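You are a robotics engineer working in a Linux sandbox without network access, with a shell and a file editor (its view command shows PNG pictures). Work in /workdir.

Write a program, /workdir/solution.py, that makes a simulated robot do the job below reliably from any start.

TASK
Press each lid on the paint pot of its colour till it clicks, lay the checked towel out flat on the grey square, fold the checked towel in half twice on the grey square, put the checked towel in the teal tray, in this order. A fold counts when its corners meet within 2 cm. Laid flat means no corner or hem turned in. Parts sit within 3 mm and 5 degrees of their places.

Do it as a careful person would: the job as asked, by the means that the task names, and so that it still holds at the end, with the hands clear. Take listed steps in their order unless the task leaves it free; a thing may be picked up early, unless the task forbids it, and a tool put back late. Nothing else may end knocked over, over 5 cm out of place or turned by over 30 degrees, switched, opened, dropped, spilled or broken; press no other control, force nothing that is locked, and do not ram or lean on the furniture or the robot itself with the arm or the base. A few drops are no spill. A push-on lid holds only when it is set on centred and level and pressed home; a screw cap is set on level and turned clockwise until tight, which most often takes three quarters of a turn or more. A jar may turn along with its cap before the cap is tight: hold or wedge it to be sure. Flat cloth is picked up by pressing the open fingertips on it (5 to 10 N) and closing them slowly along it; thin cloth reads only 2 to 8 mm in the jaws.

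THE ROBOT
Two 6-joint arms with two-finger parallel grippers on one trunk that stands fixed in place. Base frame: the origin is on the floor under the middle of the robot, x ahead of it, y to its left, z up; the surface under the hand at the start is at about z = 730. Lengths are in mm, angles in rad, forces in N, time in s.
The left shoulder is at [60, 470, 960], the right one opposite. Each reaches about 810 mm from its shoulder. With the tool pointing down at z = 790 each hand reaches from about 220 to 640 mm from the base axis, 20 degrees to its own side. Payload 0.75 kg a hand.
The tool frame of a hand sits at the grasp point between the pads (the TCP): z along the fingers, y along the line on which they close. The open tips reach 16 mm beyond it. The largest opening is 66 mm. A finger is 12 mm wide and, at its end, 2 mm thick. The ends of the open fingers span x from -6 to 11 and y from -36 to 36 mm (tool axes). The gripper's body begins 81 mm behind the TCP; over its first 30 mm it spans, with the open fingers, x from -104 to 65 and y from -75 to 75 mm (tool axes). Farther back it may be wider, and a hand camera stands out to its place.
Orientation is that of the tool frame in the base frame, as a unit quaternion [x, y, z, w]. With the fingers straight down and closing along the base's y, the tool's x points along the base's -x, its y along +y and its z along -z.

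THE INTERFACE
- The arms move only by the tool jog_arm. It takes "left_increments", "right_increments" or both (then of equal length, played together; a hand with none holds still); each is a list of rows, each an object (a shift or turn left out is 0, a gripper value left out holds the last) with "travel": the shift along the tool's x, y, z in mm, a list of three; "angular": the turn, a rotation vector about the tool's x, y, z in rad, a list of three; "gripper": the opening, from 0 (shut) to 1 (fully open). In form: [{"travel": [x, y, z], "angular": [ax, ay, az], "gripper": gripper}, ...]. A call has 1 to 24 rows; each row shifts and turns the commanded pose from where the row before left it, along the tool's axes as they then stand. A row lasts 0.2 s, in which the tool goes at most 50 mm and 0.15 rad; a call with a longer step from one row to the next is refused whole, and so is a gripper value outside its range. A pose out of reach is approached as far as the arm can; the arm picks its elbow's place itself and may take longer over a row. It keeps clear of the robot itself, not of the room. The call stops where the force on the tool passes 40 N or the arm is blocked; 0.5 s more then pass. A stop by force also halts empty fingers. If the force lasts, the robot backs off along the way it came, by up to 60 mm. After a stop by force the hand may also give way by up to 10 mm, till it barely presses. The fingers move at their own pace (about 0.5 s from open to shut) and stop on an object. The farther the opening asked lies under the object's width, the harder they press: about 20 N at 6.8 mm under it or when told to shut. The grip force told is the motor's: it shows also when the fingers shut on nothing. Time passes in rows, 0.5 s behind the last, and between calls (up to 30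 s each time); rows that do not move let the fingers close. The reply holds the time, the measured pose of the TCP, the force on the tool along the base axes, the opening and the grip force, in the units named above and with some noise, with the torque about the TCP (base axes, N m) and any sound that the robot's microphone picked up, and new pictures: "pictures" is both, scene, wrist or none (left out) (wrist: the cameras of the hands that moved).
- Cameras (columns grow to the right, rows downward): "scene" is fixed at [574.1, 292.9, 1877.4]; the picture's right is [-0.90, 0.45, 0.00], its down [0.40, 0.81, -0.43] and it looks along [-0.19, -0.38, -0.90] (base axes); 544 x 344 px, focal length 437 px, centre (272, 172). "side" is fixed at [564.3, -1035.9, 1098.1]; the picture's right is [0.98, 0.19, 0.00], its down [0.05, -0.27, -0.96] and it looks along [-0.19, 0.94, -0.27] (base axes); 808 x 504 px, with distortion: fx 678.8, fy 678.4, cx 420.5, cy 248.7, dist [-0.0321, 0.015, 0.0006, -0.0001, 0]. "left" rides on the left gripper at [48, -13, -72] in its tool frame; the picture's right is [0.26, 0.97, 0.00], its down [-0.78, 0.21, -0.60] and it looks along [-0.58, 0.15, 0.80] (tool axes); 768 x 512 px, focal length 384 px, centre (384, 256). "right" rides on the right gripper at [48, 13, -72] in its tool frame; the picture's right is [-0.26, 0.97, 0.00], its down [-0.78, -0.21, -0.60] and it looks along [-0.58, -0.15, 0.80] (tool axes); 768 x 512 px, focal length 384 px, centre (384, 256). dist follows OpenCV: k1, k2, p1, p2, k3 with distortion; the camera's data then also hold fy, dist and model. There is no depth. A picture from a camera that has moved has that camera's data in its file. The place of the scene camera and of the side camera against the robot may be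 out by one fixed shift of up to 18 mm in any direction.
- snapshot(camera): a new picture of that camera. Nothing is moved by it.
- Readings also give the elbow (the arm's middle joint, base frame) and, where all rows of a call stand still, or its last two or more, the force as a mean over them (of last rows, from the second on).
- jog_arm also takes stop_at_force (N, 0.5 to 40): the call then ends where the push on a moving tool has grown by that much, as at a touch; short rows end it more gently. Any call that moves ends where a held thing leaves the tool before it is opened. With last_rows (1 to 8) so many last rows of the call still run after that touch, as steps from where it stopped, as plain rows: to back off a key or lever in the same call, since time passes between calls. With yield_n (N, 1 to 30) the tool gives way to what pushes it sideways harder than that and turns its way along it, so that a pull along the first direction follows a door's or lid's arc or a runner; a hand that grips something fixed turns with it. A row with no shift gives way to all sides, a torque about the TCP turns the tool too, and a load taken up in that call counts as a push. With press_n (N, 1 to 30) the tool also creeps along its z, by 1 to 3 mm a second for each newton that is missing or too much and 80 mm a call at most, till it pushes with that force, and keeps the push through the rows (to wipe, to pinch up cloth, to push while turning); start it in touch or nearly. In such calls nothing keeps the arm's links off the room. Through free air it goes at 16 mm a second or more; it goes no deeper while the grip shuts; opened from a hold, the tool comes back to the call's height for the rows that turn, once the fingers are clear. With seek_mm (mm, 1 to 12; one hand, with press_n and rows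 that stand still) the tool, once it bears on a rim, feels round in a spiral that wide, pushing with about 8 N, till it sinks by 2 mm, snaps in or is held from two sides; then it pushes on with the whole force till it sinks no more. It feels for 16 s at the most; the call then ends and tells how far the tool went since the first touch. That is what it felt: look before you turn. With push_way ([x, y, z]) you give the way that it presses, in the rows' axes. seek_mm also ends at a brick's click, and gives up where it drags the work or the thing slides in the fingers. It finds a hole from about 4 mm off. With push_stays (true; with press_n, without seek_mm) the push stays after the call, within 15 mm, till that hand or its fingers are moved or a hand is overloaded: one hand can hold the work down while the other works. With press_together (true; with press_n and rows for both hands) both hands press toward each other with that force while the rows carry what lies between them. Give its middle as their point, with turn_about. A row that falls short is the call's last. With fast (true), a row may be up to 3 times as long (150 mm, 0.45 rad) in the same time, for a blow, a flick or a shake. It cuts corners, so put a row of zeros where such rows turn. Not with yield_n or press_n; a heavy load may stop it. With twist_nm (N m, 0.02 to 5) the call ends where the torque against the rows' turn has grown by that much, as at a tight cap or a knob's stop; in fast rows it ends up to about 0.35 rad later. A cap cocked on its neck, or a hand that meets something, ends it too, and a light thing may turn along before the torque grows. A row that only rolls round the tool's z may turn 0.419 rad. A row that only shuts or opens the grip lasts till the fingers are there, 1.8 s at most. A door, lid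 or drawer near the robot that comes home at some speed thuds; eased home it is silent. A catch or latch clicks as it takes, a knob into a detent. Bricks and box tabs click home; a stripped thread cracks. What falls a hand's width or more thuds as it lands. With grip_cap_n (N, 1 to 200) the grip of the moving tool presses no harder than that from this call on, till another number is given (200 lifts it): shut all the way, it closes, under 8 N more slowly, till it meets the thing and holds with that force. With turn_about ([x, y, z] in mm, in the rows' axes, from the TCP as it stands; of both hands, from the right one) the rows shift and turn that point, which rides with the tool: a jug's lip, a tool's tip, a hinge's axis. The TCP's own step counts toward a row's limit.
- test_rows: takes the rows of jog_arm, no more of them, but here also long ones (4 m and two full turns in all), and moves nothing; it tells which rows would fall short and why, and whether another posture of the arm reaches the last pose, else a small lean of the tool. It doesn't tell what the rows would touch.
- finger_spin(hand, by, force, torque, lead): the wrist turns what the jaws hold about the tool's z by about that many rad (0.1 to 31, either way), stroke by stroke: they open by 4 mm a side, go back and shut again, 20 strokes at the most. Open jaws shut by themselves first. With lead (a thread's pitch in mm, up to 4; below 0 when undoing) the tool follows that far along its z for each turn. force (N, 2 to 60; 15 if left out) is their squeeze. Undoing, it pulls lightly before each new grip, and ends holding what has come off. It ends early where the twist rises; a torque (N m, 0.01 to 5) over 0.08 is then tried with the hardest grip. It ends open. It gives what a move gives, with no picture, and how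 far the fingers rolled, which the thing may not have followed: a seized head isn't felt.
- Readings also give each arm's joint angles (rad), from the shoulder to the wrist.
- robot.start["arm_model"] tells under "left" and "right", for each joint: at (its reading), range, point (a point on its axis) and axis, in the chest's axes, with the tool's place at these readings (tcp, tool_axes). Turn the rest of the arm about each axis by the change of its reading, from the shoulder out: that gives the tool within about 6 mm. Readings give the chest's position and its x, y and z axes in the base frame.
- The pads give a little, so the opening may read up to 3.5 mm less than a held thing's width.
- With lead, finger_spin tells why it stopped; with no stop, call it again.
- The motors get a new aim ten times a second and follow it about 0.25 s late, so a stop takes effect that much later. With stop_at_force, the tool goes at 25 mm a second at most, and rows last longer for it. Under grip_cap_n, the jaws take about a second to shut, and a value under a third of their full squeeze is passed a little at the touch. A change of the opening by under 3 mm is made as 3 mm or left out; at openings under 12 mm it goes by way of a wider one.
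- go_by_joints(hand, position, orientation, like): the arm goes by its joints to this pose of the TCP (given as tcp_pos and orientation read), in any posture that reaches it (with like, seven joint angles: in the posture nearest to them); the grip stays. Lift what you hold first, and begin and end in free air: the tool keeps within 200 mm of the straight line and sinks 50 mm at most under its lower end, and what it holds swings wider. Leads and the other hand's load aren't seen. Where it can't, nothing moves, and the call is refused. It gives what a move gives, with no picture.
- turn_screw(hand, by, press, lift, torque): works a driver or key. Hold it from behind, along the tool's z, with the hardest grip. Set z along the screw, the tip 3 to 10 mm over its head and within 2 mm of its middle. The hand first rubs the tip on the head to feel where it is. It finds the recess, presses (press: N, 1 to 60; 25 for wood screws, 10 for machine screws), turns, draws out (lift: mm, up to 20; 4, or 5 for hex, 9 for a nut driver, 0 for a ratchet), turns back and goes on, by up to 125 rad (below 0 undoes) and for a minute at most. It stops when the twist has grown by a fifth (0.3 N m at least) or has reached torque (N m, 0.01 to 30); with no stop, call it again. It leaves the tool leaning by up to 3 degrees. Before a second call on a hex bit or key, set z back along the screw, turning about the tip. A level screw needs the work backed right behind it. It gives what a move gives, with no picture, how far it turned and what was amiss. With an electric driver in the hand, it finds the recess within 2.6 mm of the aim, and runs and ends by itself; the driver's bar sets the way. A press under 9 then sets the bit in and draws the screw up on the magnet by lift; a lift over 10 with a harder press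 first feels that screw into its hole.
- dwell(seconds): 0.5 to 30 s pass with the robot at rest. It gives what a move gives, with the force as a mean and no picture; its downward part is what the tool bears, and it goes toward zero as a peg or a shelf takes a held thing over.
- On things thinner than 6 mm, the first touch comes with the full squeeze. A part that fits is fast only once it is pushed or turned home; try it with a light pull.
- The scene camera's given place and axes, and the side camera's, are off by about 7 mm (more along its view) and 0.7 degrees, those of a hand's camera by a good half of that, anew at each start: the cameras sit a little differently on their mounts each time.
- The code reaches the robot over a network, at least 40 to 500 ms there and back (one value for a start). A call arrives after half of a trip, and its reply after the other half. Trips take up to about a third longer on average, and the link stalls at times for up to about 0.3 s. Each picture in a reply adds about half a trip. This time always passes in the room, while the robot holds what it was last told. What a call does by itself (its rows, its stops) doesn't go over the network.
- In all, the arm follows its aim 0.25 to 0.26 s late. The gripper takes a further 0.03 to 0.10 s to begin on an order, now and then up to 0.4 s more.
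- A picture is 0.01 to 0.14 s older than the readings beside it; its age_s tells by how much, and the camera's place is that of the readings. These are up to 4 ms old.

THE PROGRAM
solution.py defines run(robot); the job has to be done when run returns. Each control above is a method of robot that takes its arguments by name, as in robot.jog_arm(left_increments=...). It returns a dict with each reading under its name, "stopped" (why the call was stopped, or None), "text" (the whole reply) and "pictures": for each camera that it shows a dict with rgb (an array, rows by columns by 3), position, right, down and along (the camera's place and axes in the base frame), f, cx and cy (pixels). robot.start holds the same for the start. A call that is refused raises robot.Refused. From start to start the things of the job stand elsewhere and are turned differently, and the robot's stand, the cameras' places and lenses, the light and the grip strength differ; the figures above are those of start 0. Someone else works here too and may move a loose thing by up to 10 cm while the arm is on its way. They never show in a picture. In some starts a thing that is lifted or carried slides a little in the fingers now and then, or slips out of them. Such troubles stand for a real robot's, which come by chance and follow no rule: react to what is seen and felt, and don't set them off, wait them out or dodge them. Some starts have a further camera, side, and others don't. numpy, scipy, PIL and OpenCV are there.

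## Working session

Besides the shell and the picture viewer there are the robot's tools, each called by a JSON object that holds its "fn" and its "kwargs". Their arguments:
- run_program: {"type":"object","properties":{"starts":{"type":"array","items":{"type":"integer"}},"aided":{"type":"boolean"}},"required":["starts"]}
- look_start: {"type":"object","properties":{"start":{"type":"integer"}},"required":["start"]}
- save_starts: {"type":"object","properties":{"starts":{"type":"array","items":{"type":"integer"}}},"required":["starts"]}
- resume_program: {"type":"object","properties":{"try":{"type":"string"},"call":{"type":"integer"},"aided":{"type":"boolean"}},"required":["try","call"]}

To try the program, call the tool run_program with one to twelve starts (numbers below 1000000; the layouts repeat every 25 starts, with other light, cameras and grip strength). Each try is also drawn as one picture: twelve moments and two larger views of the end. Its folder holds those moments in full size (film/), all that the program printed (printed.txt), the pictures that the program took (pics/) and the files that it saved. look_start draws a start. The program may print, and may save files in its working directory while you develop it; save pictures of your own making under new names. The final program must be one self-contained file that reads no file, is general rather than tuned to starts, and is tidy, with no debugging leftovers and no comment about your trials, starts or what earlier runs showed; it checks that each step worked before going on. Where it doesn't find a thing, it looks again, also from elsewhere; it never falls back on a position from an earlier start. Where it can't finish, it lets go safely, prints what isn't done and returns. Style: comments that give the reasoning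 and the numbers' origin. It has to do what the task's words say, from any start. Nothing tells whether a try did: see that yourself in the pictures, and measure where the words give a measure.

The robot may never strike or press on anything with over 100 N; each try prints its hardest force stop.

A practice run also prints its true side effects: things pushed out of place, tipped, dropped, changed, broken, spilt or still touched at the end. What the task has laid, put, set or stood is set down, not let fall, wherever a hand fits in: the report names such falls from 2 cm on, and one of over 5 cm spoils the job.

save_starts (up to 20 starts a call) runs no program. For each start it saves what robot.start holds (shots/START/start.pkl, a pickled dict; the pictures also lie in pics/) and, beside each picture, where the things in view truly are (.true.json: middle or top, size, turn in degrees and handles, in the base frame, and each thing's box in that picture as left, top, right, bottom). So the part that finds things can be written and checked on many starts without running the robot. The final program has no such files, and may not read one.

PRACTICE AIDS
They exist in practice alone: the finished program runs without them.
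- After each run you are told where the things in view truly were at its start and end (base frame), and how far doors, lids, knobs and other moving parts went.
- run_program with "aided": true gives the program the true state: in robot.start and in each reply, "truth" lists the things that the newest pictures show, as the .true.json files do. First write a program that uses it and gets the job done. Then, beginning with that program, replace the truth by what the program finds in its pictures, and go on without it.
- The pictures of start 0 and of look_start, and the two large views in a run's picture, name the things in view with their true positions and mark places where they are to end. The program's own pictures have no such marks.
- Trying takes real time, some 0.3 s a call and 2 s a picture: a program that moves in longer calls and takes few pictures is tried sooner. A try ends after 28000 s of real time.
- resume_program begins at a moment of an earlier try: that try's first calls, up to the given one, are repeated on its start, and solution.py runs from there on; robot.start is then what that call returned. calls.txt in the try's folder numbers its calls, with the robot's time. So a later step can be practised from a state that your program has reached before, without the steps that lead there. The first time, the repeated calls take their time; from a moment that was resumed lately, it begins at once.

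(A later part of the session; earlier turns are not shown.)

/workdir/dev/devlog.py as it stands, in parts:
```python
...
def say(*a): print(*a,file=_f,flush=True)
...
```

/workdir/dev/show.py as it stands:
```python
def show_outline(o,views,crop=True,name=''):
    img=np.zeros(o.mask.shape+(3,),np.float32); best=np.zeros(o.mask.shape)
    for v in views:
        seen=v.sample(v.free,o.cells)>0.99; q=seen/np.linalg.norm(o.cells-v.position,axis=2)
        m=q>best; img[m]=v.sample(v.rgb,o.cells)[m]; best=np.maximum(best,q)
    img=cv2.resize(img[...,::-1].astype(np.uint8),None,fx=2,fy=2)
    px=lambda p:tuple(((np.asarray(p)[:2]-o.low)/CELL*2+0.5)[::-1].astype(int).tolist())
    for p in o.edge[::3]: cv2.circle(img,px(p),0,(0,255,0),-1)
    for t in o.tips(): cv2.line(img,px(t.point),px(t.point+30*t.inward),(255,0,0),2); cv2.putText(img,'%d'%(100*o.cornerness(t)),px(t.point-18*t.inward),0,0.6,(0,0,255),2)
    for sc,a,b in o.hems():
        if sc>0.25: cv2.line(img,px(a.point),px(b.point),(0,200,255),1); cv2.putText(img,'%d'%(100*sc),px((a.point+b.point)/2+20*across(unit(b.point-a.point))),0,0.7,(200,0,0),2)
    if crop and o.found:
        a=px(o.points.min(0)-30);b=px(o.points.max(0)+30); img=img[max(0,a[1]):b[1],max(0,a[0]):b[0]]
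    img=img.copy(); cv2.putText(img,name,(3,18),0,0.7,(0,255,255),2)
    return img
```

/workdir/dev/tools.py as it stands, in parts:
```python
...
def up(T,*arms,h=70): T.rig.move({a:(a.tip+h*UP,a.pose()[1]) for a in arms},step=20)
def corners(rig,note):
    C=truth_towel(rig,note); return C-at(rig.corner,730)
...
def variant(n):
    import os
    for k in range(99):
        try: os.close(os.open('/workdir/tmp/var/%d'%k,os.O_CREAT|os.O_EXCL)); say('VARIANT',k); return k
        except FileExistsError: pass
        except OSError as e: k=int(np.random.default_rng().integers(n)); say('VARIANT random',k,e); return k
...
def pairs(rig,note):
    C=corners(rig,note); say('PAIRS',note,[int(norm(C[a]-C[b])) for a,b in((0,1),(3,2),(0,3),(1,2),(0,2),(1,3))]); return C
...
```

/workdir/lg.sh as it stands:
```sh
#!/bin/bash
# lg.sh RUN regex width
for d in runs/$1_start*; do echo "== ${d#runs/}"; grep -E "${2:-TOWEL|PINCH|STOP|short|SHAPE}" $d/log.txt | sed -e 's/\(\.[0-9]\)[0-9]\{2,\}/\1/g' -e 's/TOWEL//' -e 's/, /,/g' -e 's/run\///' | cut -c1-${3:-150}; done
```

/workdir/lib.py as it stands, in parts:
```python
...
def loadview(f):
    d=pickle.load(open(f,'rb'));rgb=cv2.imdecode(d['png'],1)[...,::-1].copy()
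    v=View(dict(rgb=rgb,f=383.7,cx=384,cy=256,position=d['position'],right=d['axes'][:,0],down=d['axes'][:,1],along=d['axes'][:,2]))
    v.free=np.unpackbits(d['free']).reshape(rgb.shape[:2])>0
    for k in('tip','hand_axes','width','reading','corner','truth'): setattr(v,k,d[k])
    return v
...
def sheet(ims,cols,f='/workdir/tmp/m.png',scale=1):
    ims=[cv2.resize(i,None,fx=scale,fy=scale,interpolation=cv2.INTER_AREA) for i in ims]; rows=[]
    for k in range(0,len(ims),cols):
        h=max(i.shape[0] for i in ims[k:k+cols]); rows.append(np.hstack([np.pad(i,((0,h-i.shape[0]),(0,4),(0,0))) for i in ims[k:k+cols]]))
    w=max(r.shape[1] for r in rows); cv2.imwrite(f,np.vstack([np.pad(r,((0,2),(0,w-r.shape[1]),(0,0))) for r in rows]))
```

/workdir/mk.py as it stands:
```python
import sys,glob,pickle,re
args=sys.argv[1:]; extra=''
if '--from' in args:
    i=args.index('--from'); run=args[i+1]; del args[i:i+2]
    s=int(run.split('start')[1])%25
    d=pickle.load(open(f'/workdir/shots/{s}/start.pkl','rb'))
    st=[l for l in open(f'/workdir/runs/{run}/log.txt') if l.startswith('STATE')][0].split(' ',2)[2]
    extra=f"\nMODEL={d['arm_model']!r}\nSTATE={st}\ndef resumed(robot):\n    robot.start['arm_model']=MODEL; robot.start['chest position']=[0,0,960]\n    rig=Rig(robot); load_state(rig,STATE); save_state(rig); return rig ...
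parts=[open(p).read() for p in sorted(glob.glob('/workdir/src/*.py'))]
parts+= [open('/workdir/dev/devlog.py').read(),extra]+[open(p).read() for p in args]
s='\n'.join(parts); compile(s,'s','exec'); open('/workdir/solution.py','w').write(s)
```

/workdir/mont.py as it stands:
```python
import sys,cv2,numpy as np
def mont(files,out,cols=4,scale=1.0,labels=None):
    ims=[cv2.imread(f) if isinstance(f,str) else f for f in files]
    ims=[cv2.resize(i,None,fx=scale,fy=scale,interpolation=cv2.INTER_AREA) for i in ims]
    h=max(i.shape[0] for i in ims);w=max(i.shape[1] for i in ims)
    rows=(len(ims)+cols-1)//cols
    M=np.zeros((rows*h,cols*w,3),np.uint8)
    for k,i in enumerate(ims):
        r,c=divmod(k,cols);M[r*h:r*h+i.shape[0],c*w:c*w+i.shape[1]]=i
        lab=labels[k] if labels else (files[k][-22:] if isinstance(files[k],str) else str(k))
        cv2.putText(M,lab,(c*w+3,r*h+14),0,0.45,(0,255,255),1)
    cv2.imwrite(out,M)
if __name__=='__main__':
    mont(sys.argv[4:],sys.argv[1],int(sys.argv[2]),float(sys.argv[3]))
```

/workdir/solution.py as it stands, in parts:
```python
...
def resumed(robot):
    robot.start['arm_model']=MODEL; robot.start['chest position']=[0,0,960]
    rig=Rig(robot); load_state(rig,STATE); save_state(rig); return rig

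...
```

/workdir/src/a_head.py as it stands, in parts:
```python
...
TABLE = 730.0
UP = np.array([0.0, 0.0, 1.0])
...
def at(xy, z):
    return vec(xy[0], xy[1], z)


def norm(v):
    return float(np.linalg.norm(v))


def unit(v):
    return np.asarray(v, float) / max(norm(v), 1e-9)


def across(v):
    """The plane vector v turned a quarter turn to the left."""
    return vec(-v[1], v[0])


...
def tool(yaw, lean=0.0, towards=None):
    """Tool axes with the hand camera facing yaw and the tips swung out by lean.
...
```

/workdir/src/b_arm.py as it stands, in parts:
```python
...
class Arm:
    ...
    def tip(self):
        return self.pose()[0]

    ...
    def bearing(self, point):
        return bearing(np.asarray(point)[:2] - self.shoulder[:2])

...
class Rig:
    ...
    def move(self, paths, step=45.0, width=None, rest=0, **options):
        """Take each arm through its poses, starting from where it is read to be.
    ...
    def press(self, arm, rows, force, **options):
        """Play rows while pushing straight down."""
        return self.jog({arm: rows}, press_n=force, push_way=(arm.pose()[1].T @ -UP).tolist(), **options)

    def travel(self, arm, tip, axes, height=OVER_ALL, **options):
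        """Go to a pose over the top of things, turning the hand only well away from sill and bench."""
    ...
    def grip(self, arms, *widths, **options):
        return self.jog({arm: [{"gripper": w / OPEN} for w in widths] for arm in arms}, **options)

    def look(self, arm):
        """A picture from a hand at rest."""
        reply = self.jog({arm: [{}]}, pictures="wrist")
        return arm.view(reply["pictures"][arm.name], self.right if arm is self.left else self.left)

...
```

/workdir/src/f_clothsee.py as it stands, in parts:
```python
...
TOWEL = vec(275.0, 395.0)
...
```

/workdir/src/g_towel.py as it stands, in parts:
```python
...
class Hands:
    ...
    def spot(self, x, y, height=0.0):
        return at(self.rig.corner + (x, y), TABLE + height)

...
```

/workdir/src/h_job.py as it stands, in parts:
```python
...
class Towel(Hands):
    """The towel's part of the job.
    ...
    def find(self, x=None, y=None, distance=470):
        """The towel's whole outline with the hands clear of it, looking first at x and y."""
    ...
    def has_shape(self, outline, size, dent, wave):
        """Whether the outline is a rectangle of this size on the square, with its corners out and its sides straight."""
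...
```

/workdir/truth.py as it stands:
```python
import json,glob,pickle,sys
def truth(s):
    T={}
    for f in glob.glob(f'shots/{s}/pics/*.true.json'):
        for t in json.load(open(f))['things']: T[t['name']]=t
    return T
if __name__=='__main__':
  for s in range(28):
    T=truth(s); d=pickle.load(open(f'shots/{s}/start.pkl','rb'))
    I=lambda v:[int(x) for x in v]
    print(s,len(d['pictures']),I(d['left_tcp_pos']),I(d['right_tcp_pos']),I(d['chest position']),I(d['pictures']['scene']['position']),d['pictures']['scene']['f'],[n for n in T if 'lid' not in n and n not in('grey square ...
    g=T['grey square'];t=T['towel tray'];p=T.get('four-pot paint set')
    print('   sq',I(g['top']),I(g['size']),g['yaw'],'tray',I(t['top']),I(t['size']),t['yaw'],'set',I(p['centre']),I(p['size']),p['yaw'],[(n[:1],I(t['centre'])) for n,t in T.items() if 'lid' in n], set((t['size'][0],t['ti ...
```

View /workdir/tmp/m.png

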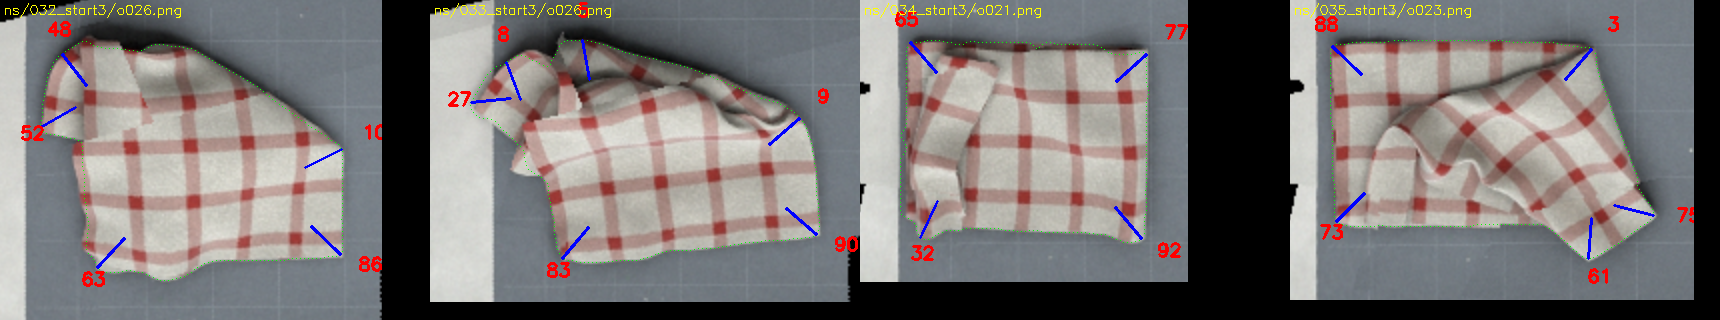

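```bash
cd /workdir && cat >> dev/tools.py <<'E'
def lpinch(T,arm,xy,axes,ask=0.0,force=8,opening=50):
    rig=T.rig; p=T.spot(*xy); rig.travel(arm,p+45*UP,axes,height=TABLE+90,width=opening)
    for h,step in((17,12),(6,8)):
        if rig.move({arm:(p+h*UP,axes)},step=step,stop_at_force=16)['stopped']: break
    rig.press(arm,[{}]*4,force); rig.press(arm,[{'gripper':ask/66},{},{}],force,grip_cap_n=16)
    rig.move({arm:(arm.tip+14*UP,axes)},step=10); T.twist[arm]=0
    say('PINCH',arm.name,xy,arm.tip[:2]-rig.corner,arm.width,arm.squeeze)
def go(T,arm,path,**o):
    for _ in range(3):
        r=T.rig.move({arm:path},**o)
        if not r['stopped']: break
        path=path[min(range(len(path)),key=lambda k:norm(path[k][0]-arm.tip)):]
E
cat > dev/e29.py <<'E'
def run(robot):
    rig=resumed(robot); T=Towel(rig); L,R=rig.left,rig.right; V=variant(3)
    C=corners(rig,'strip')[:,:2]; r,l=(C[0]+C[1])/2,(C[2]+C[3])/2; ey=unit(l-r); ex=-across(ey); b=bearing(ey)
    dy,h,short,ask=[(8,40,45,0),(8,65,60,0),(3,30,32,2)][V]; dx=55
    p,q=l-dx*ex-dy*ey,r-dx*ex+short*ey
    lpinch(T,L,p,tool(b,-36),ask,10); pairs(rig,'pinched')
    go(T,L,[(T.spot(*(p+f*(q-p)),z),tool(b,lean)) for f,z,lean in((0.15,70,-15),(0.5,130,25),(0.8,h+50,20),(1,h,12))],step=15,rest=2)
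    pairs(rig,'over'); rig.look(L); rig.grip([L],66); pairs(rig,'opened'); rig.look(L)
    rig.move({L:(L.tip+at(-25*ey,50),tool(b,0))},step=15); T.twist={}
    pairs(rig,'fold2'); T.has_shape(T.find(150,130,330),TOWEL/2,18,14)
E
rm -rf tmp/var/*; python3 mk.py dev/tools.py dev/e29.py --from 027_start3
```

```text
(no output)
```

{"fn": "resume_program", "kwargs": {"try": "031_start3", "call": 237, "aided": true}}

```text
start 3: the program ran to its end; ended at 500 s after 21 calls; force stops 0; side effects: none; picture: runs/036_start3/film.png
truly, at the start (base frame, mm): four-pot paint set middle [448.0, -371.0, 750.0], turned -88.0 degrees; blue paint lid middle [410.0, -449.0, 735.0], turned -44.0 degrees; yellow paint lid middle [282.0, -402.0, 735.0], turned 35.0 degrees; purple paint lid middle [263.0, -271.0, 735.0], turned -177.0 degrees; orange paint lid middle [469.0, -273.0, 735.0], turned -80.0 degrees; checked towel middle [346.0, -118.0, 747.0], its own corners [[270.0, 24.0, 749.0], [266.0, -66.0, 731.0], [480.0, -183.0, 731.0], [465.0, -134.0, 733.0]], 24% lying open; grey square top [480.0, 295.0, 730.0], turned -90.0 degrees; towel tray top [622.0, -160.0, 734.0], turned -90.0 degrees; teal tray middle [622.0, -160.0, 742.0], turned -90.0 degrees
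truly, at the end (base frame, mm): four-pot paint set middle [448.0, -371.0, 750.0], turned -88.0 degrees; blue paint lid middle [410.0, -449.0, 735.0], turned -44.0 degrees; yellow paint lid middle [282.0, -402.0, 735.0], turned 35.0 degrees; purple paint lid middle [263.0, -271.0, 735.0], turned -177.0 degrees; orange paint lid middle [469.0, -273.0, 735.0], turned -80.0 degrees; checked towel middle [387.0, 130.0, 736.0], its own corners [[445.0, 36.0, 733.0], [443.0, 35.0, 734.0], [447.0, 87.0, 739.0], [380.0, 115.0, 749.0]], 26% lying open; grey square top [480.0, 295.0, 730.0], turned -90.0 degrees; towel tray top [622.0, -160.0, 734.0], turned -90.0 degrees; teal tray middle [622.0, -160.0, 742.0], turned -90.0 degrees
```

{"fn": "resume_program", "kwargs": {"try": "031_start3", "call": 237, "aided": true}}

```text
start 3: the program ran to its end; ended at 499 s after 21 calls; force stops 0; side effects: none; picture: runs/037_start3/film.png
truly, at the start (base frame, mm): four-pot paint set middle [448.0, -371.0, 750.0], turned -88.0 degrees; blue paint lid middle [410.0, -449.0, 735.0], turned -44.0 degrees; yellow paint lid middle [282.0, -402.0, 735.0], turned 35.0 degrees; purple paint lid middle [263.0, -271.0, 735.0], turned -177.0 degrees; orange paint lid middle [469.0, -273.0, 735.0], turned -80.0 degrees; checked towel middle [346.0, -118.0, 747.0], its own corners [[270.0, 24.0, 749.0], [266.0, -66.0, 731.0], [480.0, -183.0, 731.0], [465.0, -134.0, 733.0]], 24% lying open; grey square top [480.0, 295.0, 730.0], turned -90.0 degrees; towel tray top [622.0, -160.0, 734.0], turned -90.0 degrees; teal tray middle [622.0, -160.0, 742.0], turned -90.0 degrees
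truly, at the end (base frame, mm): four-pot paint set middle [448.0, -371.0, 750.0], turned -88.0 degrees; blue paint lid middle [410.0, -449.0, 735.0], turned -44.0 degrees; yellow paint lid middle [282.0, -402.0, 735.0], turned 35.0 degrees; purple paint lid middle [263.0, -271.0, 735.0], turned -177.0 degrees; orange paint lid middle [469.0, -273.0, 735.0], turned -80.0 degrees; checked towel middle [386.0, 127.0, 737.0], its own corners [[445.0, 34.0, 735.0], [443.0, 33.0, 736.0], [419.0, 114.0, 742.0], [381.0, 118.0, 743.0]], 26% lying open; grey square top [480.0, 295.0, 730.0], turned -90.0 degrees; towel tray top [622.0, -160.0, 734.0], turned -90.0 degrees; teal tray middle [622.0, -160.0, 742.0], turned -90.0 degrees
```

{"fn": "resume_program", "kwargs": {"try": "031_start3", "call": 237, "aided": true}}

```text
start 3: the program ran to its end; ended at 500 s after 21 calls; force stops 0; side effects: none; picture: runs/038_start3/film.png
truly, at the start (base frame, mm): four-pot paint set middle [448.0, -371.0, 750.0], turned -88.0 degrees; blue paint lid middle [410.0, -449.0, 735.0], turned -44.0 degrees; yellow paint lid middle [282.0, -402.0, 735.0], turned 35.0 degrees; purple paint lid middle [263.0, -271.0, 735.0], turned -177.0 degrees; orange paint lid middle [469.0, -273.0, 735.0], turned -80.0 degrees; checked towel middle [346.0, -118.0, 747.0], its own corners [[270.0, 24.0, 749.0], [266.0, -66.0, 731.0], [480.0, -183.0, 731.0], [465.0, -134.0, 733.0]], 24% lying open; grey square top [480.0, 295.0, 730.0], turned -90.0 degrees; towel tray top [622.0, -160.0, 734.0], turned -90.0 degrees; teal tray middle [622.0, -160.0, 742.0], turned -90.0 degrees
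truly, at the end (base frame, mm): four-pot paint set middle [448.0, -371.0, 750.0], turned -88.0 degrees; blue paint lid middle [410.0, -449.0, 735.0], turned -44.0 degrees; yellow paint lid middle [282.0, -402.0, 735.0], turned 35.0 degrees; purple paint lid middle [263.0, -271.0, 735.0], turned -177.0 degrees; orange paint lid middle [469.0, -273.0, 735.0], turned -80.0 degrees; checked towel middle [384.0, 125.0, 735.0], its own corners [[445.0, 28.0, 734.0], [442.0, 26.0, 735.0], [437.0, 84.0, 747.0], [374.0, 107.0, 745.0]], 26% lying open; grey square top [480.0, 295.0, 730.0], turned -90.0 degrees; towel tray top [622.0, -160.0, 734.0], turned -90.0 degrees; teal tray middle [622.0, -160.0, 742.0], turned -90.0 degrees
```

```bash
cd /workdir; cat > last.sh <<'E'
#!/bin/bash
# last.sh RUN... : log summary and a sheet of the last outlines
for r in "$@"; do ./lg.sh $r 'VARI|TOWEL|PINCH|PAIRS (fold|tray)|STOP|short|SHAPE|Error' | sed 's/edges.*//'; done
python3 mont.py tmp/m.png 4 1 $(for r in "$@"; do ls runs/${r}_start*/o*.png | tail -1; done)
E
chmod +x last.sh; ./last.sh 036 037 038
```

```text
== 036_start3
VARIANT 0
#1  strip [[215,15,5],[214,14,6],[221,408,3],[218,410,1]] 0.51 742.0 
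PINCH left [164.4 401.7] [165.2 401.6] 5.1 17.1
#8  pinched [[215,21,5],[214,20,6],[197,416,3],[197,412,1]] 0.48 758.0 
#11  over [[215,21,5],[213,20,6],[171,97,18],[150,97,19]] 0.25 771.0 
#14  opened [[215,20,3],[213,19,4],[217,71,9],[150,99,19]] 0.26 770.0 
#17  fold2 [[215,20,3],[213,19,4],[217,71,9],[150,99,19]] 0.26 770.0 
PAIRS fold2 [2,73,103,52,51,102]
SHAPE [137.5 197.5] off [-4.   0.6 -3.7  7.7] dent 7.8 wave 6.5 area 1.02 [84.5 17.5] [236.  212.2]
== 037_start3
VARIANT 1
#1  strip [[215,15,5],[214,14,6],[221,408,3],[218,410,1]] 0.51 742.0 
PINCH left [164.4 401.7] [166.1 401.1] 5.1 17.2
#8  pinched [[215,18,5],[213,17,6],[199,410,10],[197,410,1]] 0.49 760.0 
#11  over [[215,18,5],[213,17,6],[169,105,33],[149,105,34]] 0.26 798.0 
#14  opened [[215,18,5],[213,17,6],[189,98,12],[151,102,13]] 0.26 774.0 
#17  fold2 [[215,18,5],[213,17,6],[189,98,12],[151,102,13]] 0.26 774.0 
PAIRS fold2 [2,38,105,84,84,105]
SHAPE [137.5 197.5] off [-7.9  2.  -8.5  7.4] dent 8.2 wave 5.7 area 1.01 [84.5 14.5] [236.  206.5]
== 038_start3
VARIANT 2
#1  strip [[215,15,5],[214,14,6],[221,408,3],[218,410,1]] 0.51 742.0 
PINCH left [164.5 406.7] [164.1 405.9] 4.3 13.9
#8  pinched [[216,17,5],[215,16,6],[197,411,3],[198,410,1]] 0.5 758.0 
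#11  over [[215,13,4],[212,11,4],[183,75,17],[149,69,20]] 0.26 763.0 
#14  opened [[215,12,4],[212,10,5],[207,68,17],[144,91,15]] 0.26 766.0 
#17  fold2 [[215,12,4],[212,10,5],[207,68,17],[144,91,15]] 0.26 766.0 
PAIRS fold2 [3,67,106,59,58,106]
SHAPE [137.5 197.5] off [ 3.   0.3 -0.1  2.6] dent 4.3 wave 3.5 area 1.04 [84.5  9. ] [232.9 209.5]
```

View /workdir/tmp/m.png

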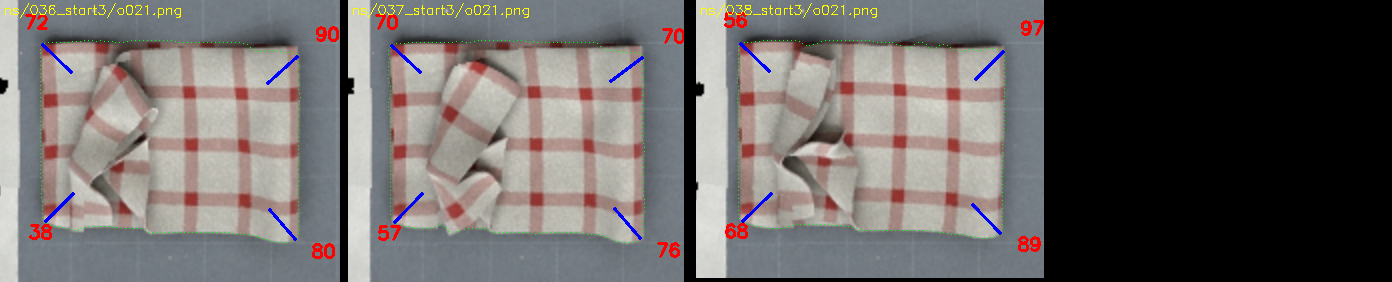

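```bash
cd /workdir && cat > dev/e30.py <<'E'
def trial(T,xy,yaw,opening,force,twist=0,roll=0):
    rig=T.rig; L=T.left; p=T.spot(*xy); axes=tool(yaw); rig.travel(L,p+35*UP,axes,height=TABLE+35,width=opening)
    for h,step in((15,12),(6,8)): rig.move({L:(p+h*UP,axes)},step=step,stop_at_force=16)
    rig.press(L,[{}]*4,force); z=L.tip[2]
    if twist: rig.press(L,[{'angular':[0,0,np.radians(twist)/3]}]*3+[{'angular':[0,0,-np.radians(twist)/3]}]*3,force)
    rig.press(L,[{'gripper':0},{},{}],force,grip_cap_n=16); w=L.width
    rig.move({L:(L.tip+14*UP,axes)},step=10,width=0)
    say('CATCH',xy,yaw,opening,force,twist,'z %.1f'%z,'w',w,L.width,L.squeeze); v=rig.look(L)
    rig.move({L:(p+9*UP,axes)},step=10); rig.press(L,[{}]*3,4); rig.press(L,[{'gripper':(opening+6)/66},{},{}],4); up(T,L,h=35); corners(rig,'after')
def run(robot):
    rig=resumed(robot); T=Towel(rig); L,R=rig.left,rig.right; V=variant(3)
    rig.travel(L,T.spot(155,100,60),tool(0))
    for k,y in enumerate((95,175,255,335)):
        trial(T,*[[((165,y),90,50,8),((158,y),90,64,8),((165,y),90,50,16),((185,y),90,50,8)],
                  [((155,y),0,64,8),((155,y),0,50,8,25),((155,y),45,60,8),((200,y),0,50,8)],
                  [((155,y),0,50,3),((110,y),0,50,8),((155,y),0,50,26),((155,y),0,42,8)]][V][k])
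    T.find(150,200,400)
E
rm -rf tmp/var/*; python3 mk.py dev/tools.py dev/e30.py --from 027_start3
```

```text
(no output)
```

{"fn": "resume_program", "kwargs": {"try": "031_start3", "call": 237, "aided": true}}

```text
start 3: the program crashed; ended at 500 s after 23 calls; force stops 0; side effects: brush towel is still touched; picture: runs/039_start3/film.png
truly, at the start (base frame, mm): four-pot paint set middle [448.0, -371.0, 750.0], turned -88.0 degrees; blue paint lid middle [410.0, -449.0, 735.0], turned -44.0 degrees; yellow paint lid middle [282.0, -402.0, 735.0], turned 35.0 degrees; purple paint lid middle [263.0, -271.0, 735.0], turned -177.0 degrees; orange paint lid middle [469.0, -273.0, 735.0], turned -80.0 degrees; checked towel middle [346.0, -118.0, 747.0], its own corners [[270.0, 24.0, 749.0], [266.0, -66.0, 731.0], [480.0, -183.0, 731.0], [465.0, -134.0, 733.0]], 24% lying open; grey square top [480.0, 295.0, 730.0], turned -90.0 degrees; towel tray top [622.0, -160.0, 734.0], turned -90.0 degrees; teal tray middle [622.0, -160.0, 742.0], turned -90.0 degrees
truly, at the end (base frame, mm): four-pot paint set middle [448.0, -371.0, 750.0], turned -88.0 degrees; blue paint lid middle [410.0, -449.0, 735.0], turned -44.0 degrees; yellow paint lid middle [282.0, -402.0, 735.0], turned 35.0 degrees; purple paint lid middle [263.0, -271.0, 735.0], turned -177.0 degrees; orange paint lid middle [469.0, -273.0, 735.0], turned -80.0 degrees; checked towel middle [389.0, 215.0, 737.0], its own corners [[450.0, 54.0, 731.0], [450.0, 58.0, 733.0], [456.0, 388.0, 733.0], [454.0, 390.0, 731.0]], 38% lying open; grey square top [480.0, 295.0, 730.0], turned -90.0 degrees; towel tray top [622.0, -160.0, 734.0], turned -90.0 degrees; teal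 tray middle [622.0, -160.0, 742.0], turned -90.0 degrees
Traceback (most recent call last):
  File "solution.py", line 1756, in run
    trial(T,*[[((165,y),90,50,8),((158,y),90,64,8),((165,y),90,50,16),((185,y),90,50,8)],
    ~~~~~^^^^^^^^^^^^^^^^^^^^^^^^^^^^^^^^^^^^^^^^^^^^^^^^^^^^^^^^^^^^^^^^^^^^^^^^^^^^^^^^
  File "solution.py", line 1751, in trial
    rig.move({L:(p+9*UP,axes)},step=10); rig.press(L,[{}]*3,4); rig.press(L,[{'gripper':(opening+6)/66},{},{}],4); up(T,L,h=35); corners(rig,'after')
                                                                ~~~~~~~~~^^^^^^^^^^^^^^^^^^^^^^^^^^^^^^^^^^^^^^^^
  File "solution.py", line 478, in press
    return self.jog({arm: rows}, press_n=force, push_way=(arm.pose()[1].T @ -UP).tolist(), **options)
           ~~~~~~~~^^^^^^^^^^^^^^^^^^^^^^^^^^^^^^^^^^^^^^^^^^^^^^^^^^^^^^^^^^^^^^^^^^^^^^^^^^^^^^^^^^
  File "solution.py", line 376, in jog
    reply = self.robot.jog_arm(
Refused: 1.0606060606060606 is not a number from 0 to 1
```

{"fn": "resume_program", "kwargs": {"try": "031_start3", "call": 237, "aided": true}}

```text
start 3: the program crashed; ended at 481 s after 11 calls; force stops 0; side effects: brush towel is still touched; picture: runs/040_start3/film.png
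truly, at the start (base frame, mm): four-pot paint set middle [448.0, -371.0, 750.0], turned -88.0 degrees; blue paint lid middle [410.0, -449.0, 735.0], turned -44.0 degrees; yellow paint lid middle [282.0, -402.0, 735.0], turned 35.0 degrees; purple paint lid middle [263.0, -271.0, 735.0], turned -177.0 degrees; orange paint lid middle [469.0, -273.0, 735.0], turned -80.0 degrees; checked towel middle [346.0, -118.0, 747.0], its own corners [[270.0, 24.0, 749.0], [266.0, -66.0, 731.0], [480.0, -183.0, 731.0], [465.0, -134.0, 733.0]], 24% lying open; grey square top [480.0, 295.0, 730.0], turned -90.0 degrees; towel tray top [622.0, -160.0, 734.0], turned -90.0 degrees; teal tray middle [622.0, -160.0, 742.0], turned -90.0 degrees
truly, at the end (base frame, mm): four-pot paint set middle [448.0, -371.0, 750.0], turned -88.0 degrees; blue paint lid middle [410.0, -449.0, 735.0], turned -44.0 degrees; yellow paint lid middle [282.0, -402.0, 735.0], turned 35.0 degrees; purple paint lid middle [263.0, -271.0, 735.0], turned -177.0 degrees; orange paint lid middle [469.0, -273.0, 735.0], turned -80.0 degrees; checked towel middle [386.0, 216.0, 734.0], its own corners [[441.0, 44.0, 732.0], [421.0, 41.0, 733.0], [449.0, 404.0, 733.0], [447.0, 406.0, 731.0]], 46% lying open; grey square top [480.0, 295.0, 730.0], turned -90.0 degrees; towel tray top [622.0, -160.0, 734.0], turned -90.0 degrees; teal tray middle [622.0, -160.0, 742.0], turned -90.0 degrees
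Traceback (most recent call last):
  File "solution.py", line 1756, in run
    trial(T,*[[((165,y),90,50,8),((158,y),90,64,8),((165,y),90,50,16),((185,y),90,50,8)],
    ~~~~~^^^^^^^^^^^^^^^^^^^^^^^^^^^^^^^^^^^^^^^^^^^^^^^^^^^^^^^^^^^^^^^^^^^^^^^^^^^^^^^^
  File "solution.py", line 1751, in trial
    rig.move({L:(p+9*UP,axes)},step=10); rig.press(L,[{}]*3,4); rig.press(L,[{'gripper':(opening+6)/66},{},{}],4); up(T,L,h=35); corners(rig,'after')
                                                                ~~~~~~~~~^^^^^^^^^^^^^^^^^^^^^^^^^^^^^^^^^^^^^^^^
  File "solution.py", line 478, in press
    return self.jog({arm: rows}, press_n=force, push_way=(arm.pose()[1].T @ -UP).tolist(), **options)
           ~~~~~~~~^^^^^^^^^^^^^^^^^^^^^^^^^^^^^^^^^^^^^^^^^^^^^^^^^^^^^^^^^^^^^^^^^^^^^^^^^^^^^^^^^^
  File "solution.py", line 376, in jog
    reply = self.robot.jog_arm(
Refused: 1.0606060606060606 is not a number from 0 to 1
```

{"fn": "resume_program", "kwargs": {"try": "031_start3", "call": 237, "aided": true}}

```text
start 3: the program ran to its end; ended at 546 s after 55 calls; force stops 0; side effects: none; picture: runs/041_start3/film.png
truly, at the start (base frame, mm): four-pot paint set middle [448.0, -371.0, 750.0], turned -88.0 degrees; blue paint lid middle [410.0, -449.0, 735.0], turned -44.0 degrees; yellow paint lid middle [282.0, -402.0, 735.0], turned 35.0 degrees; purple paint lid middle [263.0, -271.0, 735.0], turned -177.0 degrees; orange paint lid middle [469.0, -273.0, 735.0], turned -80.0 degrees; checked towel middle [346.0, -118.0, 747.0], its own corners [[270.0, 24.0, 749.0], [266.0, -66.0, 731.0], [480.0, -183.0, 731.0], [465.0, -134.0, 733.0]], 24% lying open; grey square top [480.0, 295.0, 730.0], turned -90.0 degrees; towel tray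 top [622.0, -160.0, 734.0], turned -90.0 degrees; teal tray middle [622.0, -160.0, 742.0], turned -90.0 degrees
truly, at the end (base frame, mm): four-pot paint set middle [448.0, -371.0, 750.0], turned -88.0 degrees; blue paint lid middle [410.0, -449.0, 735.0], turned -44.0 degrees; yellow paint lid middle [282.0, -402.0, 735.0], turned 35.0 degrees; purple paint lid middle [263.0, -271.0, 735.0], turned -177.0 degrees; orange paint lid middle [469.0, -273.0, 735.0], turned -80.0 degrees; checked towel middle [379.0, 205.0, 734.0], its own corners [[439.0, 18.0, 735.0], [438.0, 30.0, 734.0], [442.0, 371.0, 735.0], [444.0, 375.0, 731.0]], 46% lying open; grey square top [480.0, 295.0, 730.0], turned -90.0 degrees; towel tray top [622.0, -160.0, 734.0], turned -90.0 degrees; yellow t-shirt middle [447.0, 699.0, 782.0], its own corners (two of the hem, then the upper outer ends) [[544.0, 730.0, 779.0], [541.0, 666.0, 785.0], [475.0, 644.0, 780.0], [468.0, 755.0, 780.0]], the middle of its top edge [546.0, 700.0, 777.0], 27% lying open; folded yellow t-shirt middle [465.0, 693.0, 760.0], turned -89.0 degrees; folded yellow t-shirt middle [460.0, 697.0, 740.0], turned -91.0 degrees; teal tray middle [622.0, -160.0, 742.0], turned -90.0 degrees
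```

```bash
cd /workdir; for r in 039 040 041; do ./lg.sh $r 'CATCH|TOWEL|STOP' | sed 's/edges.*//'; done; cat > tmp/t43.py <<'E'
from lib import *
ims=[]
for r in ('039','040','041'):
    for f in sorted(glob.glob(f'runs/{r}_start3/v*.pkl'))[:4]: ims.append(loadview(f).rgb[60:420,150:640,::-1])
sheet(ims,4,scale=0.9)
E
python3 -c "exec(open('tmp/t43.py').read())"
```

```text
== 039_start3
CATCH (165,95) 90 50 8 0 z 732.6 w 11.9 3.0 32.0
#13  after [[217,13,1],[216,15,3],[225,394,3],[222,396,1]] 0.47 752.0 
CATCH (158,175) 90 64 8 0 z 732.2 w 3.2 3.2 17.2
== 040_start3
CATCH (155,95) 0 64 8 0 z 732.6 w 3.5 3.5 17.0
== 041_start3
CATCH (155,95) 0 50 3 0 z 732.6 w 2.2 2.2 16.5
#13  after [[214,4,4],[213,16,4],[220,390,3],[218,392,1]] 0.5 746.0 
CATCH (110,175) 0 50 8 0 z 732.2 w 7.8 4.1 17.2
#25  after [[209,2,5],[208,14,4],[210,374,3],[207,378,1]] 0.47 748.0 
CATCH (155,255) 0 50 26 0 z 731.8 w 5.1 4.9 16.1
#37  after [[209,2,5],[208,14,4],[213,366,3],[211,370,1]] 0.46 749.0 
CATCH (155,335) 0 42 8 0 z 732.0 w 2.2 2.2 17.4
#49  after [[209,2,5],[208,14,4],[212,356,5],[214,360,1]] 0.46 752.0 
```

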